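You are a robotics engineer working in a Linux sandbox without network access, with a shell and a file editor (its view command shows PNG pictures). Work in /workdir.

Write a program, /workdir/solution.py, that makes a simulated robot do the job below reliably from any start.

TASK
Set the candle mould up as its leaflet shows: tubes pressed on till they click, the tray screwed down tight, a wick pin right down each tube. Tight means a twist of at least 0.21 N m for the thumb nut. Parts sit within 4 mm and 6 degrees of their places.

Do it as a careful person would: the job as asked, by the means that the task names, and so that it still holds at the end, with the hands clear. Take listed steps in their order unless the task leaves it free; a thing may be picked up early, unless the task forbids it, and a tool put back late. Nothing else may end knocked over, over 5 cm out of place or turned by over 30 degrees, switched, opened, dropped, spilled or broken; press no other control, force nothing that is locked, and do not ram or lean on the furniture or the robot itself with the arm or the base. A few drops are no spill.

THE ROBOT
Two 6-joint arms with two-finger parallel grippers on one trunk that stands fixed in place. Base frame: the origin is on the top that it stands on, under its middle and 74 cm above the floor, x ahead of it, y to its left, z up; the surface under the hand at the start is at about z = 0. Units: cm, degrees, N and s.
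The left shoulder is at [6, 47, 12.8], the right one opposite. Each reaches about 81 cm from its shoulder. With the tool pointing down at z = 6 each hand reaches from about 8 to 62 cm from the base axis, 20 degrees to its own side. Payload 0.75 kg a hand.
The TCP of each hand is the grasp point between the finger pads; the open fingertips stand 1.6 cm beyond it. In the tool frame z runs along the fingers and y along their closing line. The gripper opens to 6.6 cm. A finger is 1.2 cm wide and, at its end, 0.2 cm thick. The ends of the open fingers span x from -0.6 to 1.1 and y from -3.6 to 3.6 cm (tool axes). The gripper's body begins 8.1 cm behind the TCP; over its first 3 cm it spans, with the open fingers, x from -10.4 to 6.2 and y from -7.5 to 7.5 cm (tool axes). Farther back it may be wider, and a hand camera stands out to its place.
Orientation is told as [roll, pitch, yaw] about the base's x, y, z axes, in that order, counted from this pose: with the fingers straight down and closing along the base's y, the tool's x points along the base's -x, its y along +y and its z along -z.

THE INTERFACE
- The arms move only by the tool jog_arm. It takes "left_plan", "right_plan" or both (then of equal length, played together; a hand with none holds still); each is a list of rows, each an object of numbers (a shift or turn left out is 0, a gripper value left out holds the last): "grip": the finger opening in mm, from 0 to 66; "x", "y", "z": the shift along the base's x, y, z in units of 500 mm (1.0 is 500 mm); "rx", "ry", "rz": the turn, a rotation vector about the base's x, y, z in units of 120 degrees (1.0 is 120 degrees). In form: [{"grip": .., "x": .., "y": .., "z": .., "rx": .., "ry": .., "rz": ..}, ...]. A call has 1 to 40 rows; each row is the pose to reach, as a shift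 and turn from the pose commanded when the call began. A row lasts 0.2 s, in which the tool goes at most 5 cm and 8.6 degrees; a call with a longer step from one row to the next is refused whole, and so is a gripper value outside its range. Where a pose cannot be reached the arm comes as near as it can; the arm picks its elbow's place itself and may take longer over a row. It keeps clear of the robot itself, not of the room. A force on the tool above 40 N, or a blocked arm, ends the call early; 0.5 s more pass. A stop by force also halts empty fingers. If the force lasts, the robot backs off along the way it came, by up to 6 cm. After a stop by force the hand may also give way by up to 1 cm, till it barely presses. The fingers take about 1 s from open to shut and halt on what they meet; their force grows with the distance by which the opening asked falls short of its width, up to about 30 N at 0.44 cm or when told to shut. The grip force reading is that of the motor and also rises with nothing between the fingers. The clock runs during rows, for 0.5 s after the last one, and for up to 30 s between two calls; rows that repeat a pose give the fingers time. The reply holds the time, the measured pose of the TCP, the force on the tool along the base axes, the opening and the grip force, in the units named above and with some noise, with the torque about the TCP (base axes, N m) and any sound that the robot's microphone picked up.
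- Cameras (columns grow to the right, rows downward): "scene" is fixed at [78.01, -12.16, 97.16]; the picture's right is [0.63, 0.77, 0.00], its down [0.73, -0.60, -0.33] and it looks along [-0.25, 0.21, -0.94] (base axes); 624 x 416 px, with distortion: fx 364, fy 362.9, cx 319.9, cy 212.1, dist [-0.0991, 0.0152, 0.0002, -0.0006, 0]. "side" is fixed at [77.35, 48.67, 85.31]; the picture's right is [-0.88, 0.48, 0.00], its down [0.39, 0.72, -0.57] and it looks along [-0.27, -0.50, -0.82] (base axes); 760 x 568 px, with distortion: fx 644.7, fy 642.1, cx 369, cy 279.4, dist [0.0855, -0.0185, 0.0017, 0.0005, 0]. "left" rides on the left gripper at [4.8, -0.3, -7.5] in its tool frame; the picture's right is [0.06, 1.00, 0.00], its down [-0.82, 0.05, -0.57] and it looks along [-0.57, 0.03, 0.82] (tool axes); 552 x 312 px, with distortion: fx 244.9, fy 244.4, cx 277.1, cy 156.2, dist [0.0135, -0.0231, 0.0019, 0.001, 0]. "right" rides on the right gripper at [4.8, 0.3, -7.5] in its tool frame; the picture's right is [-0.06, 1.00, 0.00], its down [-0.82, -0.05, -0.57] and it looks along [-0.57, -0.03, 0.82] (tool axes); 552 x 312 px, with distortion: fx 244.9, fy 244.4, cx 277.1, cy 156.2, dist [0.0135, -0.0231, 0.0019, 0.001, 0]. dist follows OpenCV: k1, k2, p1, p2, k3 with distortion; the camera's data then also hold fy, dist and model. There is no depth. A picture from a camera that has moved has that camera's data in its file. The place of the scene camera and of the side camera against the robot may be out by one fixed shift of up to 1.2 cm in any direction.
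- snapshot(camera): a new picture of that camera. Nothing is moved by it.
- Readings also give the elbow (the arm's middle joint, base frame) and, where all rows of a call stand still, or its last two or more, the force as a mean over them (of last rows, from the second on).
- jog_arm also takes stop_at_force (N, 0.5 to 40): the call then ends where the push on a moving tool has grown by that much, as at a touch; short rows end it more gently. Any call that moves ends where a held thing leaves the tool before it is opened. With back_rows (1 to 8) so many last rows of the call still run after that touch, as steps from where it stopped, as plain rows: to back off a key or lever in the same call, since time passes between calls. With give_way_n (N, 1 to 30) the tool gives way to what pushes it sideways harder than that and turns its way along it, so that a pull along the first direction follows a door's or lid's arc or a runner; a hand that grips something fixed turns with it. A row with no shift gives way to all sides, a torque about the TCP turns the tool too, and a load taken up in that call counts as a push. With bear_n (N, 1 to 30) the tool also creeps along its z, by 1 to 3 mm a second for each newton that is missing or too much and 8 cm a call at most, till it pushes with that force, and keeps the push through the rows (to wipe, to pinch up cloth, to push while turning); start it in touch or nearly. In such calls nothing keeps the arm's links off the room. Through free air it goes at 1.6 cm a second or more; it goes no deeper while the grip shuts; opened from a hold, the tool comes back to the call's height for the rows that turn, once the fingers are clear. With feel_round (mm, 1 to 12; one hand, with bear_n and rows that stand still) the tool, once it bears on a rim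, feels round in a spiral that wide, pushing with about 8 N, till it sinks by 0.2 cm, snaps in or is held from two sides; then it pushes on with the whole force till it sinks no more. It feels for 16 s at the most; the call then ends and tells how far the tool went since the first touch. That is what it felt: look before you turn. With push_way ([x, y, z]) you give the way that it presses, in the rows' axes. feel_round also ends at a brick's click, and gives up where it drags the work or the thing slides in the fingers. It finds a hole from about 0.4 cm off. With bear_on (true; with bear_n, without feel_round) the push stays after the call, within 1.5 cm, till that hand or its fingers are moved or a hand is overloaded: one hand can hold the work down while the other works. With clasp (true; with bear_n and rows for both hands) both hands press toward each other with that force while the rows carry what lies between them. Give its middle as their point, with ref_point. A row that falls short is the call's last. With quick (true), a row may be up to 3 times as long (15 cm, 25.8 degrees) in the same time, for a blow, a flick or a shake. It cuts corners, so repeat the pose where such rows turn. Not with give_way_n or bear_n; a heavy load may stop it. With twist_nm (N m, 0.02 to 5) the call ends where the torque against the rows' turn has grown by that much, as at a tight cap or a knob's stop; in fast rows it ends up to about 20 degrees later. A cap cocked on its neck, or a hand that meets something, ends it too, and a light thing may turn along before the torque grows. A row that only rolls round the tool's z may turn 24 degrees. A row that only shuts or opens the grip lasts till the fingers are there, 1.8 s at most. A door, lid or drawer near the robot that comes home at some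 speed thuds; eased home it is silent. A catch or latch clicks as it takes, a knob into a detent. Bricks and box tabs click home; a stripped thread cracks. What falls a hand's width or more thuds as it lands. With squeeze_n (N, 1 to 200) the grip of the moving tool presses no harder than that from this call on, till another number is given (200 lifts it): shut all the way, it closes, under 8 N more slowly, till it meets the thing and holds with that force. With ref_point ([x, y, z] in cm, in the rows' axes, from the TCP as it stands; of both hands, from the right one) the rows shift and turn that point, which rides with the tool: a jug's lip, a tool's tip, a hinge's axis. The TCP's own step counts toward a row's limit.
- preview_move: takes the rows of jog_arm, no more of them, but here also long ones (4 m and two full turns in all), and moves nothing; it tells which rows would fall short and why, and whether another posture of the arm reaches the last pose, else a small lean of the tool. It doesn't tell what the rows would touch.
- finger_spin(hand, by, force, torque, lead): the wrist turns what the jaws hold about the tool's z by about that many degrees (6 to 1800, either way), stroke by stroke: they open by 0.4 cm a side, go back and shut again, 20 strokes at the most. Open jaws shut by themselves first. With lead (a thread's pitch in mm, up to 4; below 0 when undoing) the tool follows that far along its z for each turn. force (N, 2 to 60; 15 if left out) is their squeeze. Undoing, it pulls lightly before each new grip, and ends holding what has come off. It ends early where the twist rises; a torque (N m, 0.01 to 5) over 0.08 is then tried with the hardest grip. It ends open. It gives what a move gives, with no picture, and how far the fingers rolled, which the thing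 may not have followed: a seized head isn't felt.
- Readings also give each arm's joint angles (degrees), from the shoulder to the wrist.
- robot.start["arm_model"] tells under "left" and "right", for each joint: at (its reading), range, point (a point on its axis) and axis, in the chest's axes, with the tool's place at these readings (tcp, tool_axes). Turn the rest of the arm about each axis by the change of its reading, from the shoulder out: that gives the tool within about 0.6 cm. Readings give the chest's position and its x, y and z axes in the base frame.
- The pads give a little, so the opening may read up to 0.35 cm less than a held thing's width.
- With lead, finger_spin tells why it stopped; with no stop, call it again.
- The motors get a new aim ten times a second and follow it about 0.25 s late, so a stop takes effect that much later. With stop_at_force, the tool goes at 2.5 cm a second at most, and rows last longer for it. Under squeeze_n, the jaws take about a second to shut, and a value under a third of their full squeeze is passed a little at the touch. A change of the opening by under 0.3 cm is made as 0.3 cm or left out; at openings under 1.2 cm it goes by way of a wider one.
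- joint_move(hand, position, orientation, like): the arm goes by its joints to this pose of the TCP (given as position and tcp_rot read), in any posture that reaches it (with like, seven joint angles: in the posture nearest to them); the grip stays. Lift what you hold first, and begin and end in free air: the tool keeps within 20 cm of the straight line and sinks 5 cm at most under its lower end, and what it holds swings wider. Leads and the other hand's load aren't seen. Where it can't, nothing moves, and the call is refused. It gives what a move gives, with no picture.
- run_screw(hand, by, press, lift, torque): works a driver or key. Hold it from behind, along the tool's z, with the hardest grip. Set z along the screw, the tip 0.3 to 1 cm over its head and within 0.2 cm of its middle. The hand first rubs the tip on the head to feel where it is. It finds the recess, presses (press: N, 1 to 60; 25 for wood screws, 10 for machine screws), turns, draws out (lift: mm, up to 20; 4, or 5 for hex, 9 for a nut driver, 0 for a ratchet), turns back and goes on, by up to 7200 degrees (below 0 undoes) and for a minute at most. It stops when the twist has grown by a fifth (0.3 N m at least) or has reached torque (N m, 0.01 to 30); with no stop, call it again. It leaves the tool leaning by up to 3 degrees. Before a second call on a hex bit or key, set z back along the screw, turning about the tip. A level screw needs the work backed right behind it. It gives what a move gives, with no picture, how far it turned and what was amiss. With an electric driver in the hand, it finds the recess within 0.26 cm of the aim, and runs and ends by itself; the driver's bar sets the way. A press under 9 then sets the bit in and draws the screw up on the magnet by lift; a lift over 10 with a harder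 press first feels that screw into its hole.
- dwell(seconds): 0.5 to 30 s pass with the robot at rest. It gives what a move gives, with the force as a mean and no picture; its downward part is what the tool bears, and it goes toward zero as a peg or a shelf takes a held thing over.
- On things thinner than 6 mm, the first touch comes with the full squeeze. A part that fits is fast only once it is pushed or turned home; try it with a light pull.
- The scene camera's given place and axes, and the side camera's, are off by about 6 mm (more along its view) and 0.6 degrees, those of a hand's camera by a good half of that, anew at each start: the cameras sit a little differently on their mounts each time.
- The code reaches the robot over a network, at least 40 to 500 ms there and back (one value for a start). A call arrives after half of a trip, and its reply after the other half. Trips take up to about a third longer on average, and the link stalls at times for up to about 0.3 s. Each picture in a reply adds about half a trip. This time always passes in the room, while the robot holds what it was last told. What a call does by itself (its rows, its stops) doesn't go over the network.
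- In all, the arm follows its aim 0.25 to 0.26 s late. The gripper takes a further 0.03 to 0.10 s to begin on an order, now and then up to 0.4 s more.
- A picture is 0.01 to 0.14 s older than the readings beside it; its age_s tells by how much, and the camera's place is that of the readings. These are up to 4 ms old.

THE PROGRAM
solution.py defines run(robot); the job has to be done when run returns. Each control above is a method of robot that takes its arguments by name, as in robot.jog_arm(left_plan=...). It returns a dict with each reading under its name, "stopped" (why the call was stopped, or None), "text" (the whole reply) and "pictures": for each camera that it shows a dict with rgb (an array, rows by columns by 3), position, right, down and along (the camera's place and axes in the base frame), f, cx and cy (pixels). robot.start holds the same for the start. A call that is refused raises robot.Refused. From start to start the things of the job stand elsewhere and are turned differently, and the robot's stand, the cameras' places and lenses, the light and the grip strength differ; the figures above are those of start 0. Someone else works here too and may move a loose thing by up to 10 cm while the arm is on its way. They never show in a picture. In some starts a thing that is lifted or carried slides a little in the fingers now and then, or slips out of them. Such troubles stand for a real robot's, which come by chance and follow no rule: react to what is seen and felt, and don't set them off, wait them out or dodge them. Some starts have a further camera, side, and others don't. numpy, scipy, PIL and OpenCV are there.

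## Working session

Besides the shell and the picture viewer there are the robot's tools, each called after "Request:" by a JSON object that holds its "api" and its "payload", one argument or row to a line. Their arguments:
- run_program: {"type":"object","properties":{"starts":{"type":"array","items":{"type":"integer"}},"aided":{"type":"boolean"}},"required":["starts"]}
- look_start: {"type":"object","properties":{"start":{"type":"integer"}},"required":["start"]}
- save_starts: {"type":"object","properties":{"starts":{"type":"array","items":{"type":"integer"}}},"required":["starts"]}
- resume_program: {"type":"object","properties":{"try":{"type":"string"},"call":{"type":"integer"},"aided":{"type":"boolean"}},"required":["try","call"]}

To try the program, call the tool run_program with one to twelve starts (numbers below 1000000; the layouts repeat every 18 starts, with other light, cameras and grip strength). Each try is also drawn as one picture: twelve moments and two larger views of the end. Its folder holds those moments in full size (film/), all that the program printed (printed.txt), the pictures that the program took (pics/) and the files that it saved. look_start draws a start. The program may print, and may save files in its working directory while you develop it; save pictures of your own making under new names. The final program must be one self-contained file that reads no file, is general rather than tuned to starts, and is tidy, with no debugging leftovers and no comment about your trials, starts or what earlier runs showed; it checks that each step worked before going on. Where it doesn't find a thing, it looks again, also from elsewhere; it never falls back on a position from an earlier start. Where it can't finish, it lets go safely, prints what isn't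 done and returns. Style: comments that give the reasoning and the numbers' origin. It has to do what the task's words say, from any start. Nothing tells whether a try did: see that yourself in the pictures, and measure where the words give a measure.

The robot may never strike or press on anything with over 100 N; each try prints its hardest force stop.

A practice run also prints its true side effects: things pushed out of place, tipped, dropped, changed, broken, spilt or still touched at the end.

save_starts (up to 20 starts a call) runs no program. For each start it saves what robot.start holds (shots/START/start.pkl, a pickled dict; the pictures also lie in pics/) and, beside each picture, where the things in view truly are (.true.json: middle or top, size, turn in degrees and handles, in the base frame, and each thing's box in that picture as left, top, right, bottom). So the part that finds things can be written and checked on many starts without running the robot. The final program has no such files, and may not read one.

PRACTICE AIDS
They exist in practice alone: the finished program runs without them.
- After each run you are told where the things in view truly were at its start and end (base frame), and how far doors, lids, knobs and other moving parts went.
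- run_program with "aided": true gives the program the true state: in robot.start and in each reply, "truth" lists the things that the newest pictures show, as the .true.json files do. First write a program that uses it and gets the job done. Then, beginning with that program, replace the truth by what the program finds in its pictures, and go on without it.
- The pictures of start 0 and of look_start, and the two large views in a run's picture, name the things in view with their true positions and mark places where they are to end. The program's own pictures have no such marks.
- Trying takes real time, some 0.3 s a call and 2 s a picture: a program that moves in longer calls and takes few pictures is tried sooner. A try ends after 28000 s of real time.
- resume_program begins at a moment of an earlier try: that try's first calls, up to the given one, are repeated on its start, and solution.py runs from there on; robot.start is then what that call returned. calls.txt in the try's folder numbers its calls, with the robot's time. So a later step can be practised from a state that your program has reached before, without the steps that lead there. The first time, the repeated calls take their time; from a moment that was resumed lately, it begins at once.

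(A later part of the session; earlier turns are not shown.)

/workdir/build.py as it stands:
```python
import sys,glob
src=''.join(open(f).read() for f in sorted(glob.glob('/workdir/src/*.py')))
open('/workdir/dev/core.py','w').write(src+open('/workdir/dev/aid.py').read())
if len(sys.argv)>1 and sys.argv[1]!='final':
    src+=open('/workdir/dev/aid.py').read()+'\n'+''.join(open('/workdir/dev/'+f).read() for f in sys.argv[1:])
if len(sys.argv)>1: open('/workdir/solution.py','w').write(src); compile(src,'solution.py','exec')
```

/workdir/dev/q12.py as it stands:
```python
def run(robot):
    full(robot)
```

```bash
cd /workdir; cat src/h_hand.py; cat dev/aid.py
```

```text
# ---------------------------------------------------------------------------------------------
# Taking a thing, and putting it into its place.
# ---------------------------------------------------------------------------------------------
class Handler(Planner):
    def inspect(self, arm, thing):
        """From close by: is it there, and is a tube of the kind that it seemed? Tells which."""
        view, m = self.review(arm.side), thing.pose
        kinds = [thing] + [t for t in self.tubes if thing in self.tubes and not t.found and t.kind != thing.kind][:1]
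        saved, results, parent = self.belief.save(), [], thing.parent
        for kind, again in itertools.product(kinds, (False, True)):
            thing.found = False
            view.hiders = [(t, None) for t in self.things if t.found]
            lying = kind is not thing and abs(m[2, 2]) < 0.7
            doubts = doubt((1, 1, 0.25), (4, 4, 7)) if again else doubt((0.3, 0.3, 0.15), 3)
            kind.put(shifted(m, UP * (width(kind) - width(thing)) / 2 * lying),
                     np.minimum(doubts, ways_of_lying(kind)[1]), parent)
            fit(self.belief, view, [kind])
            support = Trace(view, kind).support()
            odds = backing([view], kind) + support - 0.15 * norm(kind.place - m[:3, 3]) - 0.2 * (kind is not thing)
            results.append((odds, support, kind, self.belief.save()))
            self.belief.restore(saved)
            kind.found = False
        _, support, kind, state = max(results, key=lambda result: result[0])
        if support < 0.45:
            thing.lose()
            return None
        self.belief.restore(state)
        kind.found = True
        rest(self, kind)
        return kind

    def take(self, plan):
        """Tells False if the thing isn't as the plan has it; nothing is touched then."""
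        arm, thing, way, grip = plan.arm, plan.thing, plan.take.way, plan.grip.tip @ plan.grip.pose
        thing.relabel(inverse(thing.pose) @ plan.take.pose @ inverse(grip))
        was = thing.pose
        self.tried.append(plan.take.pose)
        self.go(arm, arm.reach(shifted(plan.take.pose, HOVER * way), 0), grip=OPEN)
        if self.inspect(arm, thing) is not thing or (np.array(apart(was, thing.pose)) > (0.8, 8)).any():
            return False
        arm.exit, arm.width = way, plan.grip.width
        self.glide(arm, shifted(thing.pose @ grip, 3.5 * way), grip=min(OPEN, arm.width + 1.6))
        thing.loosen(np.minimum(doubt(0.15, 1.5), ways_of_lying(thing)[1]))
        if (self.look(arm.side, thing).verdict[thing] or 0) < 0.3:
            raise Trouble("the %s has moved" % thing.name)
        rest(self, thing)
        self.settle(arm, shifted(thing.pose @ grip, 3.5 * way), 0.3, tries=2)
        for back in (0.8, 0):
            self.glide(arm, shifted(thing.pose @ grip, back * way), step=0.8)
            self.settle(arm, shifted(thing.pose @ grip, back * way), 0.15, tries=2)
        self.grip(arm, 0)
        if not -min(0.45, arm.width / 2) < arm.opening - arm.width < 0.25:
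            raise Trouble("the fingers closed to %.1f cm on the %s" % (arm.opening, thing.name))
        # The pads centre it and square it up; along them it stays where it was.
        held, grip = inverse(arm.pose) @ thing.pose @ plan.grip.tip, plan.grip.pose
        at = apply(held, grip[:3, 3]) * (1, 0, 1)
        held[:3, :3] = swing(held[:3, :3] @ grip[:3, 1], (0, 1, 0)) @ held[:3, :3]
        held[:3, 3] += at - apply(held, grip[:3, 3])
        thing.put(arm.pose @ held, doubt((0.25, 0.08, 0.25), (1.5, 3, 1.5)), arm, arm.pose[:3, :3])
        arm.load, arm.origin = thing, was
        self.glide(arm, shifted(arm.pose, RISES[thing.name][0] * UP), step=0.8)  # off a peg, out of a hole
        arm.exit = None
        self.look_at_load(arm, [arm.side], 1)
        return True

    def fetch(self, pool, near, goals):
        """Get one of the pool's things into a hand, in a grip that suits one of the goals."""
        plan = None
        for _ in range(8):
            plan = plan and self.choose(pool, goals) or self.hunt(pool, near, lambda: self.choose(pool, goals))
            near = plan.thing.place
            if self.take(plan):
                if plan.goal.base:
                    return plan
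                self.put_down(plan.arm, plan.goal.pose)
        raise Trouble("no %s came into a hand" % pool[0].name)

    def look_at_load(self, arm, cameras, slid):
        """It may have slid along the pads or turned between them, by about `slid` times 3 mm.
        The own camera is so near that it sees the load well or not at all, but the fingers can hide
        a pin from it. So if the cameras don't agree at first, it has the first say."""
        axes, thing = arm.pose[:3, :3], arm.load
        for scale, order in ((slid, cameras), (4, sorted(cameras, key=lambda name: name != arm.side))):
            thing.loosen(doubt((0.3, 0.03, 0.3), (0.7, 4, 0.7)) * scale, axes, arm.pose[:3, 3])
            seen = [self.look(name, thing, least=0.55 if name == arm.side else 0.35).verdict[thing] for name in order]
            seen = [support for support in seen if support is not None]
            if not seen or (min if scale == slid else max)(seen) > 0.45:
                return
        raise Trouble("the %s isn't in the fingers as it should be" % thing.name)

    def aligned(self, arm, target):
        """The tool's pose that puts its load there, turning a round one as little as can be."""
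        m = arm.load.pose
        if arm.load is self.tray:
            m = min(likenesses(self.tray, target), key=lambda option: apart(option, m)[1])
        else:
            m = pose(swing(m[:3, 2], target[:3, 2]) @ m[:3, :3], target[:3, 3])
        return m @ inverse(arm.load.state)

    def bring(self, arm, target):
        """Carry the load to above the target. Tells the stance in which it is to be let go."""
        thing, rise = arm.load, RISES[arm.load.name][1]
        poses = [m @ inverse(thing.state) for m in likenesses(thing, target)]
        give = self.stance(arm, poses, arm.width + 1, rise, but=[thing])
        if give.pose is None:
            raise Trouble("the %s can't be put in place as it is held" % thing.name)
        self.tried.append(give.pose)
        self.go(arm, arm.reach(shifted(give.pose, rise * UP), 0))
        return give

    def watch(self, arm, points, poses, across):
        """Have the other hand's camera look at these points, from clear of these poses of the
        tool and across the line of sight of the camera `across`. Tells the cameras to use."""
        other, sight = self.other(arm), unit((points.mean(0) - self.cameras[across].place) * (1, 1, 0))
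        hidden = unit(arm.pose[:3, 1] * (1, 1, 0)) * (arm.load in self.nuts)  # from there, behind a finger
        joints = [q for q in (arm.reach(m, 0) for m in poses) if q is not None]
        avoid = np.vstack([arm.balls(q, arm.parts(OPEN)) for q in joints + [arm.true]])

        def dislike(line):
            return (1.5 if across == arm.side else 6) * (line @ sight) ** 2 + 4 * (unit(line[:2]) @ hidden[:2]) ** 4

        for q in self.vantages(other, points, (17, 21, 26), (20, 35, 50), avoid, dislike):
            try:
                self.travel(other, q, grip=OPEN)
                self.review(other.side)
                return [other.side, arm.side]
            except Trouble:
                if not arm.load:
                    raise
        self.park(other)
        return [arm.side] + self.fixed

    def line_up(self, arm, cameras, target, height, fit):
        """Look and correct till the load is `height` over the target. Tells the doubt about where
        its tips are."""
        self.regain(arm)
        for _ in range(5):
            goal, before = shifted(self.aligned(arm, target.pose), height * UP), arm.q
            at, weights = apply(goal @ arm.load.state, fit.tips).mean(0), (1, 1, 0.3, fit.lever, fit.lever, fit.span)
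            if self.settle(arm, goal, fit.within, at, weights, tries=0) < fit.within:
                break
            if apart(arm.pose, goal)[0] > 0.6:
                self.glide(arm, goal, step=0.8)
            if self.settle(arm, goal, 0.7 * fit.within, at, weights) > 0.4:
                raise Trouble("something holds the %s back" % arm.load.name)
            if arm.q is before:
                break
            self.look_at_load(arm, cameras, 0.1)
        rows = [arm.load.shifts(tip, target.base)[:2] for tip in apply(arm.load.pose, fit.tips)]
        return math.sqrt(max(np.linalg.eigvalsh(r @ self.belief.cov @ r.T)[-1] for r in rows))

    def height(self, thing, target, fit):
        """How far its tips are above their places; infinite if they are beside them."""
        tips = apply(inverse(target.pose) @ thing.pose, fit.tips)
        aside = cdist(tips[:, :2], np.array(fit.tips)[:, :2]).min(1).max()
        return (tips - fit.tips)[:, 2].max() if aside < 0.45 else np.inf

    def enter(self, arm, target, fit, tries=5):
        """Carry the load over its place and start it into it. A camera tells little about the
        distance along its line of sight, so in doubt, or after a miss, it looks from another side.
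        A nut's bore has only 1 mm to spare, but it can be felt onto the stud's top."""
        thing, across, was = arm.load, arm.side, None
        self.jolt(0.1)
        for attempt in range(tries):
            if was is None:
                was, give = target.pose, self.bring(arm, target.pose)
            arm.exit, points = give.way, apply(target.pose, fit.mouth)
            cameras = self.watch(arm, points, [shifted(give.pose, d * give.way) for d in (0, HOVER)], across)
            across = cameras[0]
            if apart(was, target.pose)[0] > 2:  # someone has moved the mould
                self.back_off(arm)
                was = None
                continue
            self.look_at_load(arm, cameras, 0.1 if attempt == 1 else 1)
            if self.line_up(arm, cameras, target, fit.entry + fit.gap, fit) > fit.within / 2 and not attempt:
                continue
            self.sink(arm, points.mean(0), fit.gap + fit.dip)
            for feel in (False, True)[:1 + (thing in self.nuts and attempt > 0)]:
                if feel:
                    self.play(arm, [arm.aim] * 3, bear_n=3, feel_round=3, push_way=[0, 0, -1])
                self.jolt(0.3 if feel else 0.05)
                self.look_at_load(arm, cameras, 0.4)
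                if self.height(thing, target, fit) < fit.entry - fit.dip / 2:
                    return cameras
            self.sink(arm, points.mean(0), min(-0.3, thing.place[2] - target.pose[2, 3] - fit.entry) - fit.gap)
        raise Trouble("the %s doesn't go into its place" % thing.name)

    def back_off(self, arm):
        if arm.load and arm.exit is not None:
            arm.exit = None
            self.glide(arm, shifted(arm.pose, RISES[arm.load.name][1] * UP))

    def let_go(self, arm, parent=None):
        """Open the fingers just enough, and leave by the way that was planned."""
        thing, arm.load = arm.load, None
        if thing:
            thing.put(thing.pose, doubt(0.15, 2), parent)
        self.grip(arm, min(OPEN, arm.width + 1))
        way, arm.exit = arm.exit, None
        away = [shifted(arm.pose, far * way) for far in np.arange(HOVER, 1, -1)]
        self.glide(arm, next((m for m in away if arm.reach(m, 0) is not None), away[-1]))

    def put_down(self, arm, spot):
        """Stand the load on a spot. The arm is soft, so it may aim 1 mm too low."""
        thing, arm.exit = arm.load, self.bring(arm, spot).way
        with contextlib.suppress(Trouble):  # even if it isn't seen, it is best let go near the table
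            self.look_at_load(arm, [arm.side], 1)
        for height in (0.7, -0.1):
            self.glide(arm, shifted(self.aligned(arm, spot), height * UP), step=0.6)
        self.let_go(arm)
        thing.put(pose(spot[:3, :3], (*thing.place[:2], spot[2, 3])), doubt(0.2, 2))


# ===== development aids =====
import pickle, time, os, traceback, sys
np.set_printoptions(precision=2, suppress=True, linewidth=200)
DEV = {'log': None, 'robot': None, 'n': 0, 'quiet': ('left joints allow', 'right joints allow', 'stops so far')}
def note(*a):
    r = DEV['robot']
    if DEV['log'] is None: DEV['log'] = open('notes.txt', 'w') if r else sys.stdout
    print('%4d' % (r.count if r else 0), *a, file=DEV['log'], flush=True)
class Logged:
    def __init__(s, robot, count=0):
        s._r = robot; s.start = robot.start; s.Refused = robot.Refused; s.log = [('start', {}, robot.start, None)]; s.rig = None; s.time = 0; s.count = count; DEV['robot'] = s; s.t0 = time.time()
    def __getattr__(s, name):
        def f(**k):
            aims = {h: (a.aim.copy(), False) for h, a in s.rig.arms.items()} if s.rig else None
            try: r = getattr(s._r, name)(**k)
            except s.Refused as e: note('REFUSED', name, e); raise
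            s.count += 1
            s.log.append((name, k, r if name != 'snapshot' else {}, aims, s.count)); s.time = r.get('time', s.time)
            odd = [l for l in r['text'].split('\n') if not l.startswith(('left_', 'right_', 'time', 'chest', 'truth'))] if name != 'snapshot' else []
            odd = [l for l in odd if l.strip() and not l.startswith(DEV.get('quiet', ('zzz',)))]
            if odd: note('  <', name, {a: b for a, b in k.items() if 'plan' not in a and name != 'joint_move'}, ' | '.join(odd)[:420])
            return r
        return f
    def save(s): pickle.dump(s.log, open('log.pkl', 'wb'))
def truth_world(rig, truth):
    out = {}
    for t in truth:
        n = t['name']; c = np.array(t['centre'], float); flat = pose(rot_z(t['yaw']), (c[0], c[1], 0)); d = doubt((.05, .05, .005), (.01, .01, .4))
        if 'foot' in n: th = rig.add('foot', foot_shape()); th.put(flat, d)
        elif 'tray' in n: th = rig.add('tray', tray_shape()); th.put(flat, d)
        elif n == 'tube board': th = rig.add('tube board', tube_board_shape()); th.put(flat, d)
        elif n == 'wick pin board': th = rig.add('pin board', pin_board_shape()); th.put(flat, d)
        elif 'leaflet' in n: th = rig.add('leaflet', leaflet_shape()); th.put(flat @ pose(rot_z(180)) @ pose(rot_x(-LEAFLET_LEAN), (0, -9.87, 0)) if flat[0, 1] > 0 else flat @ pose(rot_x(-LEAFLET_LEAN), (0, -9.87, 0)), doubt((.5, .5, .01), (1, .01, 1)))
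        elif n == 'wick pin': th = rig.add('pin', pin_shape()); th.put(pose(None, c - (0, 0, PIN_LENGTH / 2)), doubt(.1, .7))
        elif 'nut' in n: th = rig.add('nut', nut_shape()); th.put(pose(None, c), doubt(.1, 1 + t.get('tilt', 0)))
        elif 'tube' in n:
            kind = n.split()[0]; th = rig.add('tube', tube_shape(kind), kind); th.put(pose(None, c), doubt(.1, 1))
        else: continue
        th.true = t; out.setdefault(th.name, []).append(th)
    return out
def overlay(view, things, scale=2, verdict=None):
    im = cv2.resize(view.rgb[..., ::-1], None, fx=scale, fy=scale, interpolation=cv2.INTER_CUBIC)
    for th in things:
        if not th.found: continue
        t = Trace(view, th); v = (verdict or {}).get(th)
        col = (255, 160, 0) if v is None else (0, 255, 0) if v >= .3 else (255, 0, 255)
        for u in t.uv: cv2.circle(im, tuple(int(round(x)) for x in (u + .5) * scale - .5), 1 if scale > 2 else 0, col, -1)
        if len(t.uv) and v is not None: cv2.putText(im, '%.2f' % v, tuple(int(x) for x in t.uv.max(0) * scale), 0, .45, (255, 255, 0), 1)
    return im
def tag(t): return (t.kind or t.name).replace(' board', 'B')
def brief(x):
    if isinstance(x, Arm): return x.side
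    if isinstance(x, Plan): return 'Plan(%.1f %s %s take %.1f %s give %.1f %s)' % (x.cost, x.arm.side, tag(x.thing), x.take.cost, brief(x.take.pose), x.give.cost, brief(x.give.pose)) + ' goal ' + brief(x.goal)
    if isinstance(x, Fit) or callable(x) or isinstance(x, dict) and 'left_opening' not in x: return ''
    if isinstance(x, Thing): return tag(x)
    if isinstance(x, Place): return '@' + str(x.at[:3, 3].round(1))
    if isinstance(x, np.ndarray): return str(x[:3, 3].round(2)) + ('/%.0f' % angle_between(x[:3, 2], -UP)) if x.shape == (4, 4) else str(x.round(1)) if x.ndim == 1 else '..'
    if isinstance(x, (list, tuple)): return '[' + ','.join(map(brief, x[:6])) + ']'
    if isinstance(x, float): return '%.2f' % x
    if isinstance(x, dict): return ('STOP ' if x.get('stopped') else '') + 'open %.2f %.2f' % (x['left_opening'], x['right_opening'])
    if isinstance(x, View): return ''
    if hasattr(x, 'brief'): return x.brief()
    return str(x)[:40]
def traced(cls, *names, after=False):
    for name in names:
        def wrap(f, name=name):
            def g(self, *a, **k):
                if not after: note('>', name, *map(brief, a))
                t = time.time(); r = f(self, *a, **k)
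                if after: note(' ', name, *map(brief, a), '->', brief(r), '(%.1fs)' % (time.time() - t))
                return r
            return g
        if hasattr(cls, name): setattr(cls, name, wrap(getattr(cls, name)))
_look = Bench.look
def look(self, name, *a, **k):
    v = _look(self, name, *a, **k)
    note('  look', name, ' '.join('%s %.2f' % (tag(t), s) for t, s in v.verdict.items() if s is not None))
    if DEV['robot']:
        os.makedirs('o', exist_ok=True); cv2.imwrite('o/%04d_%s.jpg' % (DEV['robot'].count, name), overlay(v, self.things, 2, v.verdict), [1, 88])
    return v
Bench.look = look
_find = find
def find(rig, views, wanted, region, least):
    if DEV['robot'] and wanted and wanted[0].name in ('tube', 'nut', 'pin'): dump(rig, 'find%04d.pk' % DEV['robot'].count, (views, wanted, region, least), views)
    t = time.time(); r = _find(rig, views, wanted, region, least)
    note('  find', brief(wanted), np.round(region), '->', [brief(t.pose) if t.found else None for t in wanted], ['%s %.2f' % (k or '', s) for s, k, _ in sorted(r, key=lambda t: -t[0])[:5]], '(%.1fs)' % (time.time() - t))
    return r
traced(Rig, 'travel', 'settle', after=True)
traced(Bench, 'hunt', 'seek_nearby')
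traced(Rig, 'grip', after=True)
traced(Handler, 'take', 'bring', 'watch', 'let_go', 'put_down')
traced(Handler, 'inspect', 'line_up', 'height', after=True)
traced(Planner, 'choose', after=True)
traced(Job, 'recover', 'press_rim', 'shed')
_sits = Job.sits
def sits(self, arm, thing, target, cameras, *a):
    put = thing.put
    def spy(m, *a, **k):
        rel(self, thing, target); put(m, *a, **k)
    thing.put = spy
    try: r = _sits(self, arm, thing, target, cameras, *a)
    finally: del thing.put
    note('SITS', r); return r
Job.sits = sits
_lu, _h = Handler.line_up, Handler.height
def tips(self, thing, target, fit):
    m = min([inverse(target.pose) @ thing.pose @ s for s in (SPINS[0], SPINS[12])], key=lambda m: -m[0, 0]) if thing is self.tray else inverse(target.pose) @ thing.pose
    note('   TIPS', *(apply(m, fit.tips) - fit.tips), 'tilt', m[:2, 2] / DEG)
def lu(self, arm, cameras, target, height, fit):
    r = _lu(self, arm, cameras, target, height, fit); tips(self, arm.load, target, fit); return r
def hh(self, thing, target, fit):
    tips(self, thing, target, fit); return _h(self, thing, target, fit)
Handler.line_up, Handler.height = lu, hh
_print = print
def print(*a, **k):
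    _print(*a, **k)
    if DEV['robot'] and 'file' not in k: note('PRINT', *a)
def as_core():
    import types
    if __name__ == 'core': return
    m = sys.modules['core'] = types.ModuleType('core'); m.__dict__.update(globals())
    for c in list(globals().values()):
        if isinstance(c, type) and c.__module__ == __name__: c.__module__ = 'core'
def dump(job, file, extra, views=()):
    as_core(); r, job.robot = job.robot, None
    vs = list(job.samples.values()) + list(views); kept = [dict(v.__dict__) for v in vs]
    for v in vs: v._gaps, v._nearness, v._paints, v.smooth = {}, {}, {}, None
    try: pickle.dump((job, extra, vs), open(file, 'wb'))
    finally:
        job.robot = r
        for v, k in list(zip(vs, kept))[::-1]: v.__dict__.update(k)
def undump(file):
    as_core(); job, extra, vs = pickle.load(open(file, 'rb'))
    for v in vs: v.smooth = cv2.GaussianBlur(v.rgb.astype(np.float32), (0, 0), 0.7); v._gaps = {}
    return job, extra
def checkpoint(job, name):
    r = job.robot; dump(job, '%s.ck' % name, r.count); note('CHECKPOINT', name, 'time %.0f real %.0f' % (r.time, time.time() - r.t0))

def start_job(robot, ck=None):
    if ck:
        job, count = undump(ck); robot = Logged(robot, count); job.robot = robot
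        for a in job.arms.values(): a.read(robot.start) if 'left_opening' in robot.start else 0
    else: robot = Logged(robot); job = Job(robot)
    robot.rig = job
    return robot, job
def rel(job, thing, target):
    m = inverse(target.pose) @ thing.pose
    p = thing.shape.spots.mean(0); note('REL', tag(thing), apply(m, p) - p, 'tilt', m[:2, 2] * np.sign(m[2, 2]) / DEG)
_play = Rig.play
def play(self, arm, aims, *a, **k):
    r = _play(self, arm, aims, *a, **k)
    if sys._getframe(1).f_code.co_name == 'press':
        L = sys._getframe(1).f_locals; note('    push', L['push'], 'F', arm.force, 'd', apply(arm.pose, L['point']) - apply(L['goal'], L['point']), 'q-q*', arm.q - L['q'], 'extra', L['extra'])
    return r
Rig.play = play
def resume(robot, name):
    import glob
    s = os.getcwd().rsplit('_start', 1)[1]
    f = sorted(glob.glob('/workdir/runs/*_start%s/%s.ck' % (s, name)))[-1]
    robot, job = start_job(robot, f)
    job.surveyed = True; job.tried = getattr(job, 'tried', [])
    if not hasattr(job, 'seats'):
        fresh = Job(robot)
        job.seats, job.deck, job.studs, job.holes = fresh.seats, fresh.deck, fresh.studs, fresh.holes
        for p in job.seats + job.studs + [job.deck]: p.base = job.foot
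        for p in job.holes: p.base = job.tray
        for k, t in job.seated.items(): job.seats[k].thing, job.seats[k].fast = t, True
        if job.tray.parent is job.foot: job.deck.thing = job.tray
        for k, t in getattr(job, 'started', {}).items(): job.studs[k].thing = t
    for p in job.pins: p.shape = pin_shape()
    return robot, job

_lal = Handler.look_at_load
def lal(self, arm, cameras, slid):
    th = arm.load; before = th.state
    try: _lal(self, arm, cameras, slid)
    finally:
        d = th.state @ inverse(before); note('   LOAD', tag(th), 'slid', slid, 'moved', d[:3, 3], turn_vector(d[:3, :3]) / DEG, 'open %.2f' % arm.opening, 't %.0f' % (self.robot.time))
Handler.look_at_load = lal
def truth(job, cam='scene', what='nut', label=''):
    r = job.robot.snapshot(camera=cam); T = r.get('truth') or []
    f = [t for t in T if 'foot' in t['name']]
    if not f: note('TRUTH none', [t['name'] for t in T]); return
    F = pose(rot_z(f[0]['yaw']), (*f[0]['centre'][:2], 0)); F = F if F[:3, 0] @ job.foot.pose[:3, 0] > 0 else F @ SPINS[12]
    note('TRUTH', label, 'foot', f[0]['centre'], f[0]['yaw'], *['| %s %s yaw %s tilt %s' % (t['name'][:9], apply(inverse(F), t['centre']), t.get('yaw'), t.get('tilt')) for t in T if what in t['name'] and t['centre'][2] > 5 and abs(apply(inverse(F), t['centre'])[1]) < 4])

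def full(robot, job=None):
    if job is None: robot, job = start_job(robot)
    agenda, n = job.agenda, [0]
    def spy():
        for what, step in agenda():
            def go(step=step, what=what):
                del job.agenda
                try: n[0] += 1; checkpoint(job, 'c%04d' % robot.count); note('STEP', what)
                finally: job.agenda = spy
                if n[0] > DEV.get('most', 99): raise SystemError('enough')
                r = job.robot; del job.agenda
                try: step()
                finally: job.agenda = spy
            yield what, go
    job.agenda = spy
    try: left = job.work(); print('LEFT', left, 'time %.0f real %.0f' % (robot.time, time.time() - robot.t0))
    except Exception: traceback.print_exc(); note('EXC', traceback.format_exc())
    finally: robot.save()
```

```bash
cd /workdir; cat src/i_job.py
```

```text
# ---------------------------------------------------------------------------------------------
# The job.
# ---------------------------------------------------------------------------------------------
TIGHT, ENOUGH = 0.21, 0.32  # N m: what is asked, and what leaves room for the reading's error
PATIENCE = 6  # failed steps in a row
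FINGERTIP = 0.25  # its thickness

# How a part goes into its place. It first touches `entry` above it; it is lined up `gap` higher,
# with its leading `tips` right to `within`, and is in if it then goes `dip` deeper. A tilt
# counts with `lever` and a turn with `span`. `mouth` holds the points that a camera should see.
Fit = collections.namedtuple("Fit", "entry gap dip tips within lever span mouth")


def steady(readings):
    """The twist that these readings prove. One is 0.03 N m off, so it takes the mean of two
    successive ones, or a single one less 0.1."""
    return max(*np.convolve([0, *readings], (0.5, 0.5)), max(readings) - 0.1)


class Job(Handler):
    def __init__(self, robot):
        super().__init__(robot)
        self.seats = [Place(self.foot, pose(None, (x, 0, TUBE_TOP - TUBE_LENGTH / 2)), kind) for x, kind in SEATS]
        self.deck = Place(self.foot, pose(None, TUBE_TOP * UP))
        self.studs = [Place(self.foot, pose(None, (x, 0, THREAD_TOP + NUT_HEIGHT / 2))) for x in (-POST_X, POST_X)]
        self.holes = [Place(self.tray, pose(None, (x, 0, TRAY_FLOOR + PIN_HEAD - PIN_LENGTH))) for x, _ in SEATS]

    def sits(self, arm, thing, target, cameras, shift, tilt):
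        """Whether the thing that the arm has let go is seen within so much of the target. If so, it is
        taken to be there. A wrong no costs much, so it takes three looks from different sides."""
        left, point = thing.state, thing.shape.spots.mean(0)
        self.jolt(0.1)
        for again in (1, 1, 0):
            seen = max(self.look(name, thing).verdict[thing] or 0 for name in cameras)
            off = inverse(target.pose) @ thing.pose
            turned = min(apart(np.eye(4), m)[1] for m in likenesses(thing, off)) * (thing is self.tray)
            if seen > 0.4 and norm(apply(off, point) - point) < shift and max(
                    turned, angle_between(off[:3, 2], UP)) < tilt:
                thing.put(target.pose, doubt(0.05, 3 / thing.radius), target.base)
                target.thing = thing
                return True
            if again:
                thing.put(target.base.pose @ left, doubt(0.25, 3), target.base)
                cameras = self.watch(arm, apply(target.pose, thing.shape.spots), [], cameras[0])
        thing.put(thing.pose, doubt(0.2, 2))  # it counts as loose
        thing.found = seen > 0.5
        return False

    def fit_tube(self):
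        plan = self.fetch(self.tubes, self.tube_board.place, [seat for seat in self.seats if not seat.thing])
        arm, tube, seat, clicks = plan.arm, plan.thing, plan.goal, self.clicks
        entry = PLUG_TOP - TUBE_TOP + TUBE_LENGTH
        mouth = around(TUBE_RADIUS[tube.kind] + 0.1, [entry + 0.3 - TUBE_LENGTH / 2])
        cameras = self.enter(arm, seat, Fit(entry, 0.5, 0.5, [-TUBE_LENGTH / 2 * UP], 0.1, 4, 0.3, mouth))
        self.press(arm, tube.state[:3, 3], range(4, 23, 3), 1.0)
        self.let_go(arm, self.foot)
        if not self.sits(arm, tube, seat, cameras, 0.35, 3):
            raise Trouble("the tube doesn't stand on its plug")
        seat.fast = self.clicks > clicks

    def press_rim(self, seat):
        """The pads slip along steel at about 20 N. For more, the fingertips are set on the tube's
        rim, one on each side."""
        tube, clicks, options = seat.thing, self.clicks, []
        opening = 2 * TUBE_RADIUS[tube.kind] - TUBE_WALL - FINGERTIP

        def top(height):
            return pose(None, tube.place + (TUBE_LENGTH / 2 + height) * UP)

        for arm, tilt, roll in itertools.product(self.arms.values(), (0, 15, 30, 45), (0, 180)):
            tip = np.array([PAD_MIDDLE + np.sign(tilt) * (-0.4 if roll else 0.5), 0, 1.6])  # its lowest corner
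            poses = [top(0.8) @ spin @ pose(leaning(0, tilt, roll)) @ pose(None, -tip) for spin in SPINS]
            stance = self.stance(arm, poses, opening, 3, but=[tube])
            options.append((stance.cost + (tilt / 30) ** 2, arm, stance.pose, tip))
        _, arm, m, tip = min(options, key=lambda option: option[0])
        if m is None:
            raise Trouble("no hand gets onto the tube's rim")
        self.tried.append(m)
        tool = pose(m[:3, :3]) @ pose(None, -tip)
        self.go(arm, arm.reach(shifted(m, 3 * UP), 0), grip=OPEN)
        self.review(arm.side)
        self.grip(arm, opening)
        arm.exit, arm.width = UP, opening
        for height in (1.5, 0.4):
            self.glide(arm, top(height) @ tool, step=0.8)
            self.look(arm.side, tube)
            self.settle(arm, top(height) @ tool, 0.07, top(height)[:3, 3], (1, 1, 0.3, 1, 1, 0.1))
        self.sink(arm, top(0)[:3, 3], apply(arm.pose, tip)[2] - top(0)[2, 3])
        self.press(arm, tip, range(4, 38, 3), 1.2)
        self.jolt(0.1)
        arm.exit = None
        self.glide(arm, shifted(arm.pose, 4 * UP))
        if self.clicks == clicks:
            raise Trouble("the tube doesn't click")
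        seat.fast = True

    def fit_tray(self):
        arm, entry = self.fetch([self.tray], self.tray.place, [self.deck]).arm, STUD_TOP - TUBE_TOP
        holes = grid((-POST_X, POST_X), [0], [0])
        mouth = np.vstack([around(0.6, [entry]) + hole for hole in holes])
        cameras = self.enter(arm, self.deck, Fit(entry, 0.4, 0.7, holes, 0.07, 4, POST_X, mouth))
        self.glide(arm, self.aligned(arm, self.deck.pose), step=0.4)
        self.let_go(arm, self.foot)
        if not self.sits(arm, self.tray, self.deck, cameras, 0.35, 2):
            raise Trouble("the tray doesn't lie on the tubes")

    def fit_nut(self):
        plan = self.fetch(self.nuts, self.pin_board.place, [stud for stud in self.studs if not stud.thing])
        entry, tip = STUD_TOP - THREAD_TOP, -NUT_HEIGHT / 2 * UP
        fit = Fit(entry, 0.3, 0.7, [tip], 0.06, 1, 0.1, tip + around(0.6, (0.4, entry)))
        cameras = self.enter(plan.arm, plan.goal, fit)
        self.let_go(plan.arm, self.foot)
        if not self.sits(plan.arm, plan.thing, plan.goal, cameras, 0.4, 8):
            raise Trouble("the nut isn't on its stud")

    def strokes(self, stud):
        """The best arm and tool poses, in the foot's frame, for turning a nut clockwise. Upright, only
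        the last joint turns; where the arm is too short for that, the hand leans and goes round on a
        cone. It stays at one height, with the fingertips 7 mm over the tray."""
        best, axis = (np.inf,), pose(None, (stud.at[0, 3], 0, THREAD_END + 0.6))
        for arm, tilt, roll in itertools.product(self.arms.values(), range(0, 41, 5), (0, 180)):
            grip = low_grip(0, 0, -0.3, tilt, roll) @ pose(None, (PAD_MIDDLE * (tilt == 0), 0, 0))
            arcs, last = [[]], None
            for angle in range(360, -360, -10) if (tilt / 20) ** 2 < best[0] else ():
                m = axis @ pose(rot_z(angle)) @ grip
                q = arm.reach(self.foot.pose @ m, 8)
                cost = np.inf if q is None or q[2] < 42 else arm.strain(q) + self.crowding(
                    arm, [self.foot.pose @ m], hand_balls(2 * NUT_RADIUS + 1), [stud.thing])
                if cost > 8 or last is None or np.abs(q - last).max() > 30:
                    arcs.append([])
                if cost <= 8:
                    arcs[-1].append((cost, m))
                last = q
            for arc, n in itertools.product(arcs, (5, 7, 10, 15, 22)):
                for costs, poses in (zip(*arc[i:i + n]) for i in range(len(arc) - n + 1)):
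                    best = min(best, (max(costs) + (tilt / 20) ** 2 + 2 * (tilt > 0) + 30 / (n - 1), arm, poses), key=lambda b: b[0])
        if len(best) == 1:
            raise Trouble("no hand can turn the nut")
        return best[1:]

    def stroke(self, arm, poses, stops, idle=None):
        """Turn through the poses, open, and turn back. Tells the twist that was read at the `stops`
        (numbers of poses). With `idle`, an empty stroke's readings, it takes the nut along, tells
        what comes on top of those, and goes no farther than is enough."""
        def turn_through(steps, lead, relax):
            path = [arm.reach(shifted(self.foot.pose @ poses[k], -lead * k / 36 * UP), -4) for k in steps]
            if any(q is None for q in path) or self.follow(arm, path, relax)["stopped"]:
                raise Trouble("the %s hand can't go round the nut" % arm.side)

        self.jolt(0.04)
        self.look(arm.side)
        self.settle(arm, self.foot.pose @ poses[0], 0.15, weights=(1, 1, 0.6, 3, 3, 0.3), tries=2)
        if idle:
            self.grip(arm, 0)
            if abs(arm.opening - arm.width) > 0.4:
                raise Trouble("the fingers closed to %.1f cm on the nut" % arm.opening)
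        read = []
        for begin, end in zip([0, *stops], stops):
            turn_through(range(begin + 1, end + 1), PITCH, False)
            read.append(arm.torque[2] - (idle(end) if idle else 0))
            if idle and steady(read) > ENOUGH:
                break
        self.play(arm, [arm.lead(arm.q, 0)], grip=arm.width + 1)
        turn_through(range(end - 1, -1, -1), 0, True)
        return read

    def screw(self, stud):
        """Stroke by stroke down the thread. The twist that is read in an empty stroke is the wrist's
        friction. Near the thread's end the twist is read at every pose, in which it grows by about
        0.05 N m. If the pads slip before it is ENOUGH, a few more strokes get what they can."""
        (arm, poses), nut = self.strokes(stud), stud.thing
        self.park(self.other(arm))
        self.go(arm, arm.reach(shifted(self.foot.pose @ poses[0], 3.5 * UP), -4), grip=OPEN)
        self.review(arm.side)
        nut.loosen(doubt((0, 0, 0.4), 0))
        support = self.look(arm.side, nut).verdict[nut]
        if support is not None and support < 0.3:
            nut.lose()
            stud.thing = None
            raise Trouble("the nut is no longer on its stud")
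        arm.exit, arm.width, steps = UP, width(nut), range(1, len(poses))
        self.glide(arm, shifted(self.foot.pose @ poses[0], 2.3 * UP), grip=arm.width + 1)
        self.settle(arm, shifted(self.foot.pose @ poses[0], 2.3 * UP), 0.15)
        self.glide(arm, self.foot.pose @ poses[0], step=0.7)
        idle = np.polynomial.Polynomial.fit(steps, self.stroke(arm, poses, steps), 2 if len(steps) > 6 else 0)
        best, hard, thread = 0, 0, (THREAD_TOP - THREAD_END) / PITCH
        for turns in np.arange(1, 36 * (thread + 4) / len(steps)) * len(steps) / 36:
            read = self.stroke(arm, poses, steps if hard or turns > thread - 0.7 else steps[-1:], idle)
            best, hard = max(best, steady(read)), hard + (max(read) > 0.17)
            note('F twist %.2f turns %.2f' % (best, turns), np.array(read), idle(np.array(steps)) if turns < len(steps) / 35 else '')
            if best > ENOUGH or hard > 4 and best > TIGHT:
                break
        self.let_go(arm)
        self.jolt(0.3)
        self.tray.loosen(doubt((0.05, 0.05, 0.03), 0.2))  # its holes have 1 mm of play
        if best < TIGHT:
            raise Trouble("the nut has taken only %.2f N m" % best)
        stud.at = pose(None, (stud.at[0, 3], 0, THREAD_END + NUT_HEIGHT / 2))
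        nut.put(stud.pose, doubt((0.05, 0.05, 0.5), 1), self.foot)
        cameras = self.watch(arm, apply(stud.pose, around(NUT_RADIUS, (-0.7, 0.7))), [], arm.side)
        if max(self.look(name, nut).verdict[nut] or 0 for name in cameras) > 0.5 and (
                nut.place[2] > stud.pose[2, 3] + 0.4):
            raise Trouble("the nut is tight before it is down")
        note('F nut', nut.place - stud.pose[:3, 3])
        nut.put(stud.pose, doubt(0.05, 1), self.foot)
        stud.fast = True

    def fit_pin(self):
        """The pin's round tip finds the hole from 1.5 mm off, and below that the plug's funnel."""
        plan = self.fetch(self.pins, self.pin_board.place, [hole for hole in self.holes if not hole.thing])
        arm, hole, entry = plan.arm, plan.goal, PIN_LENGTH - PIN_HEAD
        cameras = self.enter(arm, hole, Fit(entry, 0.4, 0.9, [np.zeros(3)], 0.07, 1.5, 0.1, around(0.3, (entry, entry + 2))), 8)
        for height in (5, 2, 0.05):
            self.glide(arm, shifted(self.aligned(arm, hole.pose), height * UP), step=0.5)
            if height > 1:
                self.look_at_load(arm, cameras, 0.4)
        self.let_go(arm, self.tray)
        if not self.sits(arm, plan.thing, hole, cameras, 0.35, 6):
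            raise Trouble("the pin isn't right down")

    def agenda(self):
        """What isn't done, each with the step that does it, in the leaflet's order."""
        if not self.surveyed:
            yield "the parts aren't found", self.survey
        for seat in self.seats:
            if seat.thing and not seat.fast:
                yield "a tube hasn't clicked", functools.partial(self.press_rim, seat)
        if not all(seat.thing for seat in self.seats):
            yield "not all tubes are on", self.fit_tube
        if not self.deck.thing:
            yield "the tray isn't on", self.fit_tray
        for stud in self.studs:
            if stud.thing and not stud.fast:
                yield "a nut isn't tight", functools.partial(self.screw, stud)
        if not all(stud.thing for stud in self.studs):
            yield "not both nuts are on", self.fit_nut
        if not all(hole.thing for hole in self.holes):
            yield "not all wick pins are in", self.fit_pin

    def recover(self):
        """Get the hands free and out from among the things; each step is tried for itself."""
        for arm in self.arms.values():
            for step in (self.back_off, self.stow, self.stow, self.shed, self.shed, self.leave):
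                try:
                    step(arm)
                except Trouble as trouble:
                    print("Trouble:", trouble)

    def stow(self, arm):
        """Set the load down on a free spot, or else lay it where it came from."""
        thing = arm.load
        if thing:
            held = [Plan(0, arm, thing, Grip(0, inverse(thing.state), arm.width), None, None, None)]
            costs = [(plan.cost + norm(spot[:3, 3] - thing.place) / 20, spot)
                     for spot in self.spots(thing) for plan in self.extend(held, spot, True)]
            self.put_down(arm, min(costs + [(20, arm.origin)], key=lambda option: option[0])[1])

    def shed(self, arm):
        """A load that is held askew is lowered just as it hangs, and let go 4 mm over the wood."""
        if arm.load:
            parts, level = arm.parts(), pose(arm.pose[:3, :3])
            low = (apply(level, parts[:, :3])[:, 2] - parts[:, 3]).min()
            poses = [pose(None, place + (0.4 - low) * UP) @ spin @ level
                     for place in self.bare_places(arm.load) for spin in SPINS[::2]]
            stance = self.stance(arm, poses, arm.width + 1, 5, but=[arm.load])
            if stance.pose is None:
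                raise Trouble("there is no place for the %s" % arm.load.name)
            self.go(arm, arm.reach(shifted(stance.pose, 5 * UP), 0))
            arm.exit = stance.way
            self.glide(arm, stance.pose, step=0.6)
            self.let_go(arm)

    def leave(self, arm):
        if arm.load or arm.exit is not None:
            arm.exit = UP if arm.exit is None else arm.exit
            self.let_go(arm)

    def work(self):
        """Each step checks its own result. One that fails is taken up anew, from what is seen then."""
        failures = 0
        while failures < PATIENCE:
            _, step = next(self.agenda(), (None, None))
            if not step:
                break
            try:
                step()
                failures, self.tried = 0, []
            except Trouble as trouble:
                print("Trouble:", trouble)
                self.recover()
                failures += 1
        for arm in self.arms.values():
            with contextlib.suppress(Trouble):
                self.park(arm)
        return [what for what, _ in self.agenda()]


def run(robot):
    left = Job(robot).work()
    print("Not done: %s." % "; ".join(left) if left else "The mould is set up.")
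```

```bash
cd /workdir; cp -r src /tmp/src_bak3; python3 build.py q12.py; df -h /workdir | tail -1; du -sh runs; free -m
```

```text
/dev/vda        252G  8.6G   73G  11% /
6.9G	runs
               total        used        free      shared  buff/cache   available
Mem:            3984         314        3744          13          98        3669
Swap:              0           0           0
```

Request:
{"api": "run_program", "payload": {
  "starts": [37,41,44,46,47,49]
}}

```text
start 37: the program ran to its end; ended at 2081 s after 1075 calls; force stops 0; side effects: none; picture: runs/040_start37/film.png
truly, at the start (base frame, cm): candle mould foot middle [44.1, 5.7, 6.6], turned 87.0 degrees; pouring tray middle [61.6, 6.2, 0.8], turned 90.0 degrees; wick pin middle [46.2, 27.0, 6.9], turned 86.0 degrees; wick pin middle [46.5, 31.4, 6.9], turned 86.0 degrees; wick pin middle [46.8, 35.7, 6.9], turned 86.0 degrees; wick pin middle [47.1, 40.1, 6.9], turned 86.0 degrees; slim mould tube middle [56.5, -25.1, 2.3], turned 62.0 degrees; stout mould tube middle [69.6, -21.2, 2.1], turned 167.0 degrees; stout mould tube middle [48.8, -31.5, 2.9], turned -46.0 degrees; slim mould tube middle [48.9, -12.0, 1.4], turned 74.0 degrees; thumb nut middle [50.8, 26.4, 1.7], turned 50.0 degrees; thumb nut middle [60.5, 37.4, 1.2], turned -39.0 degrees; candle mould leaflet middle [22.6, 10.7, 13.3], turned 98.0 degrees; tube board middle [51.1, -24.0, 1.3], turned 82.0 degrees; wick pin board middle [51.2, 33.2, 2.7], turned 86.0 degrees
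truly, at the end (base frame, cm): candle mould foot middle [43.0, 5.6, 6.6], turned 86.0 degrees; pouring tray middle [42.9, 5.7, 11.9], turned 86.0 degrees; wick pin middle [43.2, 8.5, 7.7], turned -19.0 degrees; wick pin middle [42.4, -2.2, 7.7], turned 104.0 degrees; wick pin middle [42.8, 2.9, 7.7], turned 106.0 degrees; wick pin middle [43.5, 13.4, 7.7], turned 154.0 degrees; slim mould tube middle [43.6, 13.4, 6.4], turned -78.0 degrees; stout mould tube middle [42.8, 2.8, 6.4], turned -4.0 degrees; stout mould tube middle [43.2, 8.4, 6.4], turned -119.0 degrees; slim mould tube middle [42.5, -2.2, 6.4], turned 42.0 degrees; thumb nut middle [43.9, 18.6, 12.2], turned 40.0 degrees; thumb nut middle [42.1, -7.4, 12.2], turned -103.0 degrees; wick pin board middle [51.2, 33.1, 2.7], turned 86.0 degrees
LEFT [] time 2081 real 2919

start 41: the program ran to its end; ended at 2172 s after 1197 calls; force stops 0; side effects: none; picture: runs/040_start41/film.png
truly, at the start (base frame, cm): candle mould foot middle [49.2, 1.4, 6.6], turned 112.0 degrees; pouring tray middle [63.1, 1.8, 0.8], turned 94.0 degrees; wick pin middle [49.9, 23.4, 6.9], turned 91.0 degrees; wick pin middle [49.8, 27.8, 6.9], turned 91.0 degrees; wick pin middle [49.7, 32.2, 6.9], turned 91.0 degrees; wick pin middle [49.7, 36.6, 6.9], turned 91.0 degrees; slim mould tube middle [59.4, -49.6, 1.4], turned 71.0 degrees; stout mould tube middle [62.1, -22.7, 5.7], turned 85.0 degrees; stout mould tube middle [54.2, -27.9, 3.0], turned -120.0 degrees; slim mould tube middle [51.0, -20.4, 2.3], turned -40.0 degrees; thumb nut middle [56.7, 33.4, 1.7], turned -16.0 degrees; thumb nut middle [63.0, 35.9, 1.3], turned 34.0 degrees; candle mould leaflet middle [28.4, -1.9, 13.3],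 turned 88.0 degrees; wick pin board middle [54.3, 30.0, 2.7], turned 91.0 degrees; tube board middle [57.3, -26.8, 1.3], turned 85.0 degrees
truly, at the end (base frame, cm): candle mould foot middle [49.0, 1.4, 6.6], turned 112.0 degrees; pouring tray middle [48.9, 1.4, 11.9], turned 112.0 degrees; wick pin middle [46.0, 8.6, 7.7], turned 83.0 degrees; wick pin middle [51.9, -5.9, 7.7], turned 23.0 degrees; wick pin middle [47.8, 4.0, 7.7], turned 65.0 degrees; wick pin middle [50.0, -1.3, 7.7], turned 65.0 degrees; slim mould tube middle [51.9, -5.9, 6.4], turned 69.0 degrees; stout mould tube middle [47.9, 3.9, 6.4], turned 94.0 degrees; stout mould tube middle [50.0, -1.2, 6.4], turned -68.0 degrees; slim mould tube middle [46.0, 8.6, 6.4], turned -113.0 degrees; thumb nut middle [44.0, 13.4, 12.2], turned 29.0 degrees; thumb nut middle [53.9, -10.7, 12.2], turned 22.0 degrees
Trouble: the tube slipped out of the fingers
Trouble: the nut has moved
Trouble: the fingers closed to 3.5 cm on the nut
LEFT [] time 2172 real 3072

start 44: the program ran to its end; ended at 3077 s after 1436 calls; force stops 5, the hardest at 40 N; side effects: none; picture: runs/040_start44/film.png
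truly, at the start (base frame, cm): candle mould foot middle [54.7, 1.1, 6.6], turned 90.0 degrees; pouring tray middle [64.8, -0.6, 0.8], turned 94.0 degrees; wick pin middle [55.1, 23.1, 6.9], turned 80.0 degrees; wick pin middle [55.9, 27.4, 6.9], turned 80.0 degrees; wick pin middle [56.6, 31.7, 6.9], turned 80.0 degrees; wick pin middle [57.4, 36.1, 6.9], turned 80.0 degrees; slim mould tube middle [59.1, -33.1, 2.3], turned -19.0 degrees; stout mould tube middle [61.8, -23.1, 5.7], turned 101.0 degrees; stout mould tube middle [47.5, -27.8, 2.6], turned 127.0 degrees; slim mould tube middle [49.1, -22.0, 2.3], turned -86.0 degrees; thumb nut middle [48.6, 34.9, 0.8], turned -118.0 degrees; thumb nut middle [51.6, 28.5, 1.2], turned 85.0 degrees; candle mould leaflet middle [27.7, 0.4, 13.3], turned 102.0 degrees; tube board middle [58.2, -28.3, 1.3], turned 101.0 degrees
truly, at the end (base frame, cm): candle mould foot middle [54.5, 1.1, 6.6], turned 91.0 degrees; pouring tray middle [54.4, 1.1, 11.9], turned 91.0 degrees; wick pin middle [54.4, 3.9, 7.7], turned 16.0 degrees; wick pin middle [54.4, 8.9, 7.7], turned 16.0 degrees; wick pin middle [54.7, -2.3, 7.9], turned 94.0 degrees; wick pin middle [54.5, -6.6, 7.7], turned 107.0 degrees; slim mould tube middle [54.3, 8.9, 6.4], turned 15.0 degrees; stout mould tube middle [54.4, 3.9, 6.4], turned 118.0 degrees; stout mould tube middle [54.5, -1.7, 6.4], turned -9.0 degrees; slim mould tube middle [54.6, -6.7, 6.4], turned -104.0 degrees; thumb nut middle [54.7, -11.9, 12.2], turned -122.0 degrees; thumb nut middle [54.3, 14.1, 12.2], turned 172.0 degrees
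Trouble: the tube can't be put in place as it is held
Trouble: the tube doesn't go into its place
Trouble: the right arm was stopped on its way
Trouble: the tray can't be put in place as it is held
Trouble: the tray can't be put in place as it is held
Trouble: the fingers closed to 0.8 cm on the tray
Trouble: the fingers closed to 0.8 cm on the tray
Trouble: the nut slipped out of the fingers
LEFT [] time 3077 real 4017

start 46: the program ran to its end; ended at 2878 s after 1515 calls; force stops 0; side effects: none; picture: runs/040_start46/film.png
truly, at the start (base frame, cm): candle mould foot middle [44.7, -0.6, 6.6], turned 87.0 degrees; pouring tray middle [58.9, -0.6, 0.8], turned 85.0 degrees; wick pin middle [49.3, 21.9, 6.9], turned 84.0 degrees; wick pin middle [49.8, 26.3, 6.9], turned 84.0 degrees; wick pin middle [50.3, 30.6, 6.9], turned 84.0 degrees; wick pin middle [50.8, 35.0, 6.9], turned 84.0 degrees; slim mould tube middle [57.5, -32.6, 5.7], turned 97.0 degrees; stout mould tube middle [54.0, -28.1, 3.0], turned -101.0 degrees; stout mould tube middle [31.9, -37.5, 2.1], turned 14.0 degrees; slim mould tube middle [43.9, -21.8, 2.3], turned 92.0 degrees; thumb nut middle [62.6, 19.7, 1.2], turned -122.0 degrees; thumb nut middle [44.2, 36.3, 0.8], turned -118.0 degrees; candle mould leaflet middle [24.5, 4.4, 13.3], turned 100.0 degrees; wick pin board middle [54.5, 27.9, 2.7], turned 84.0 degrees; tube board middle [52.5, -28.7, 1.3], turned 97.0 degrees
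truly, at the end (base frame, cm): candle mould foot middle [44.3, -0.7, 6.6], turned 91.0 degrees; pouring tray middle [44.3, -0.6, 11.9], turned 91.0 degrees; wick pin middle [44.3, 7.2, 7.7], turned 59.0 degrees; wick pin middle [44.3, 2.2, 7.7], turned 47.0 degrees; wick pin middle [44.4, -3.3, 7.7], turned 75.0 degrees; wick pin middle [44.5, -8.5, 7.7], turned 61.0 degrees; slim mould tube middle [44.2, 7.1, 6.4], turned 102.0 degrees; stout mould tube middle [44.3, 2.1, 6.4], turned -114.0 degrees; stout mould tube middle [44.4, -3.5, 6.4], turned -133.0 degrees; slim mould tube middle [44.5, -8.5, 6.4], turned -74.0 degrees; thumb nut middle [44.5, -13.7, 12.2], turned -41.0 degrees; thumb nut middle [44.2, 12.3, 12.2], turned 161.0 degrees
Trouble: the nut can't be put in place as it is held
Trouble: the nut can't be put in place as it is held
Trouble: the nut can't be put in place as it is held
Trouble: something holds the nut back
Trouble: the nut can't be put in place as it is held
Trouble: the nut can't be put in place as it is held
LEFT [] time 2877 real 4006

start 47: the program ran to its end; ended at 2043 s after 1154 calls; force stops 0; side effects: none; picture: runs/040_start47/film.png
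truly, at the start (base frame, cm): candle mould foot middle [43.6, 5.5, 6.6], turned 81.0 degrees; pouring tray middle [57.5, 4.1, 0.8], turned 89.0 degrees; wick pin middle [46.8, 27.2, 6.9], turned 90.0 degrees; wick pin middle [46.8, 31.6, 6.9], turned 90.0 degrees; wick pin middle [46.8, 36.0, 6.9], turned 90.0 degrees; wick pin middle [46.8, 40.4, 6.9], turned 90.0 degrees; slim mould tube middle [55.4, -35.6, 1.4], turned 88.0 degrees; stout mould tube middle [57.6, -14.6, 3.0], turned -124.0 degrees; stout mould tube middle [43.6, -29.4, 2.9], turned 4.0 degrees; slim mould tube middle [51.0, -20.9, 2.3], turned 80.0 degrees; thumb nut middle [56.7, 33.4, 1.7], turned -154.0 degrees; thumb nut middle [60.2, 25.0, 1.2], turned -129.0 degrees; candle mould leaflet middle [23.6, 3.4, 13.3], turned 94.0 degrees; tube board middle [51.6, -22.3, 1.3], turned 89.0 degrees; wick pin board middle [51.4, 33.7, 2.7], turned 90.0 degrees
truly, at the end (base frame, cm): candle mould foot middle [43.3, 5.5, 6.6], turned 83.0 degrees; pouring tray middle [43.1, 5.5, 11.9], turned 83.0 degrees; wick pin middle [42.2, -2.2, 7.7], turned -18.0 degrees; wick pin middle [42.8, 2.8, 7.7], turned -55.0 degrees; wick pin middle [43.5, 8.4, 7.7], turned -20.0 degrees; wick pin middle [44.2, 13.2, 7.7], turned 10.0 degrees; slim mould tube middle [44.3, 13.3, 6.4], turned 75.0 degrees; stout mould tube middle [42.9, 2.8, 6.4], turned -84.0 degrees; stout mould tube middle [43.6, 8.3, 6.4], turned -97.0 degrees; slim mould tube middle [42.2, -2.2, 6.4], turned -85.0 degrees; thumb nut middle [44.9, 18.4, 12.2], turned 52.0 degrees; thumb nut middle [41.6, -7.4, 12.2], turned 128.0 degrees; wick pin board middle [51.4, 33.6, 2.7], turned 90.0 degrees
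LEFT [] time 2043 real 2830

start 49: the program ran to its end; ended at 1978 s after 1124 calls; force stops 1, the hardest at 40 N; side effects: none; picture: runs/040_start49/film.png
truly, at the start (base frame, cm): candle mould foot middle [46.9, 5.3, 6.6], turned 90.0 degrees; pouring tray middle [59.1, 3.0, 0.8], turned -105.0 degrees; wick pin middle [46.3, 26.4, 6.9], turned 90.0 degrees; wick pin middle [46.3, 30.8, 6.9], turned 90.0 degrees; wick pin middle [46.3, 35.2, 6.9], turned 90.0 degrees; wick pin middle [46.3, 39.6, 6.9], turned 90.0 degrees; slim mould tube middle [53.3, -29.7, 2.3], turned -6.0 degrees; stout mould tube middle [59.0, -22.0, 2.9], turned 133.0 degrees; stout mould tube middle [30.2, -28.6, 2.1], turned -5.0 degrees; slim mould tube middle [43.3, -10.8, 1.4], turned -89.0 degrees; thumb nut middle [62.1, 28.7, 0.8], turned 15.0 degrees; thumb nut middle [57.0, 37.9, 1.7], turned 90.0 degrees; candle mould leaflet middle [26.8, 9.3, 13.3], turned 92.0 degrees; tube board middle [51.1, -23.6, 1.3], turned 96.0 degrees; wick pin board middle [50.9, 32.9, 2.7], turned 90.0 degrees
truly, at the end (base frame, cm): candle mould foot middle [46.8, 5.2, 6.6], turned 90.0 degrees; pouring tray middle [46.8, 5.2, 11.9], turned -91.0 degrees; wick pin middle [46.8, 8.1, 7.7], turned 91.0 degrees; wick pin middle [46.8, 13.1, 7.7], turned 73.0 degrees; wick pin middle [46.8, 2.4, 7.7], turned 60.0 degrees; wick pin middle [46.7, -2.6, 7.7], turned 90.0 degrees; slim mould tube middle [46.9, 13.0, 6.4], turned -119.0 degrees; stout mould tube middle [46.8, 8.0, 6.4], turned -90.0 degrees; stout mould tube middle [46.8, 2.4, 6.4], turned -111.0 degrees; slim mould tube middle [46.8, -2.6, 6.4], turned 132.0 degrees; thumb nut middle [46.8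, -7.8, 12.2], turned 58.0 degrees; thumb nut middle [46.9, 18.2, 12.2], turned 172.0 degrees; wick pin board middle [50.8, 33.0, 2.7], turned 90.0 degrees
LEFT [] time 1978 real 2769
```

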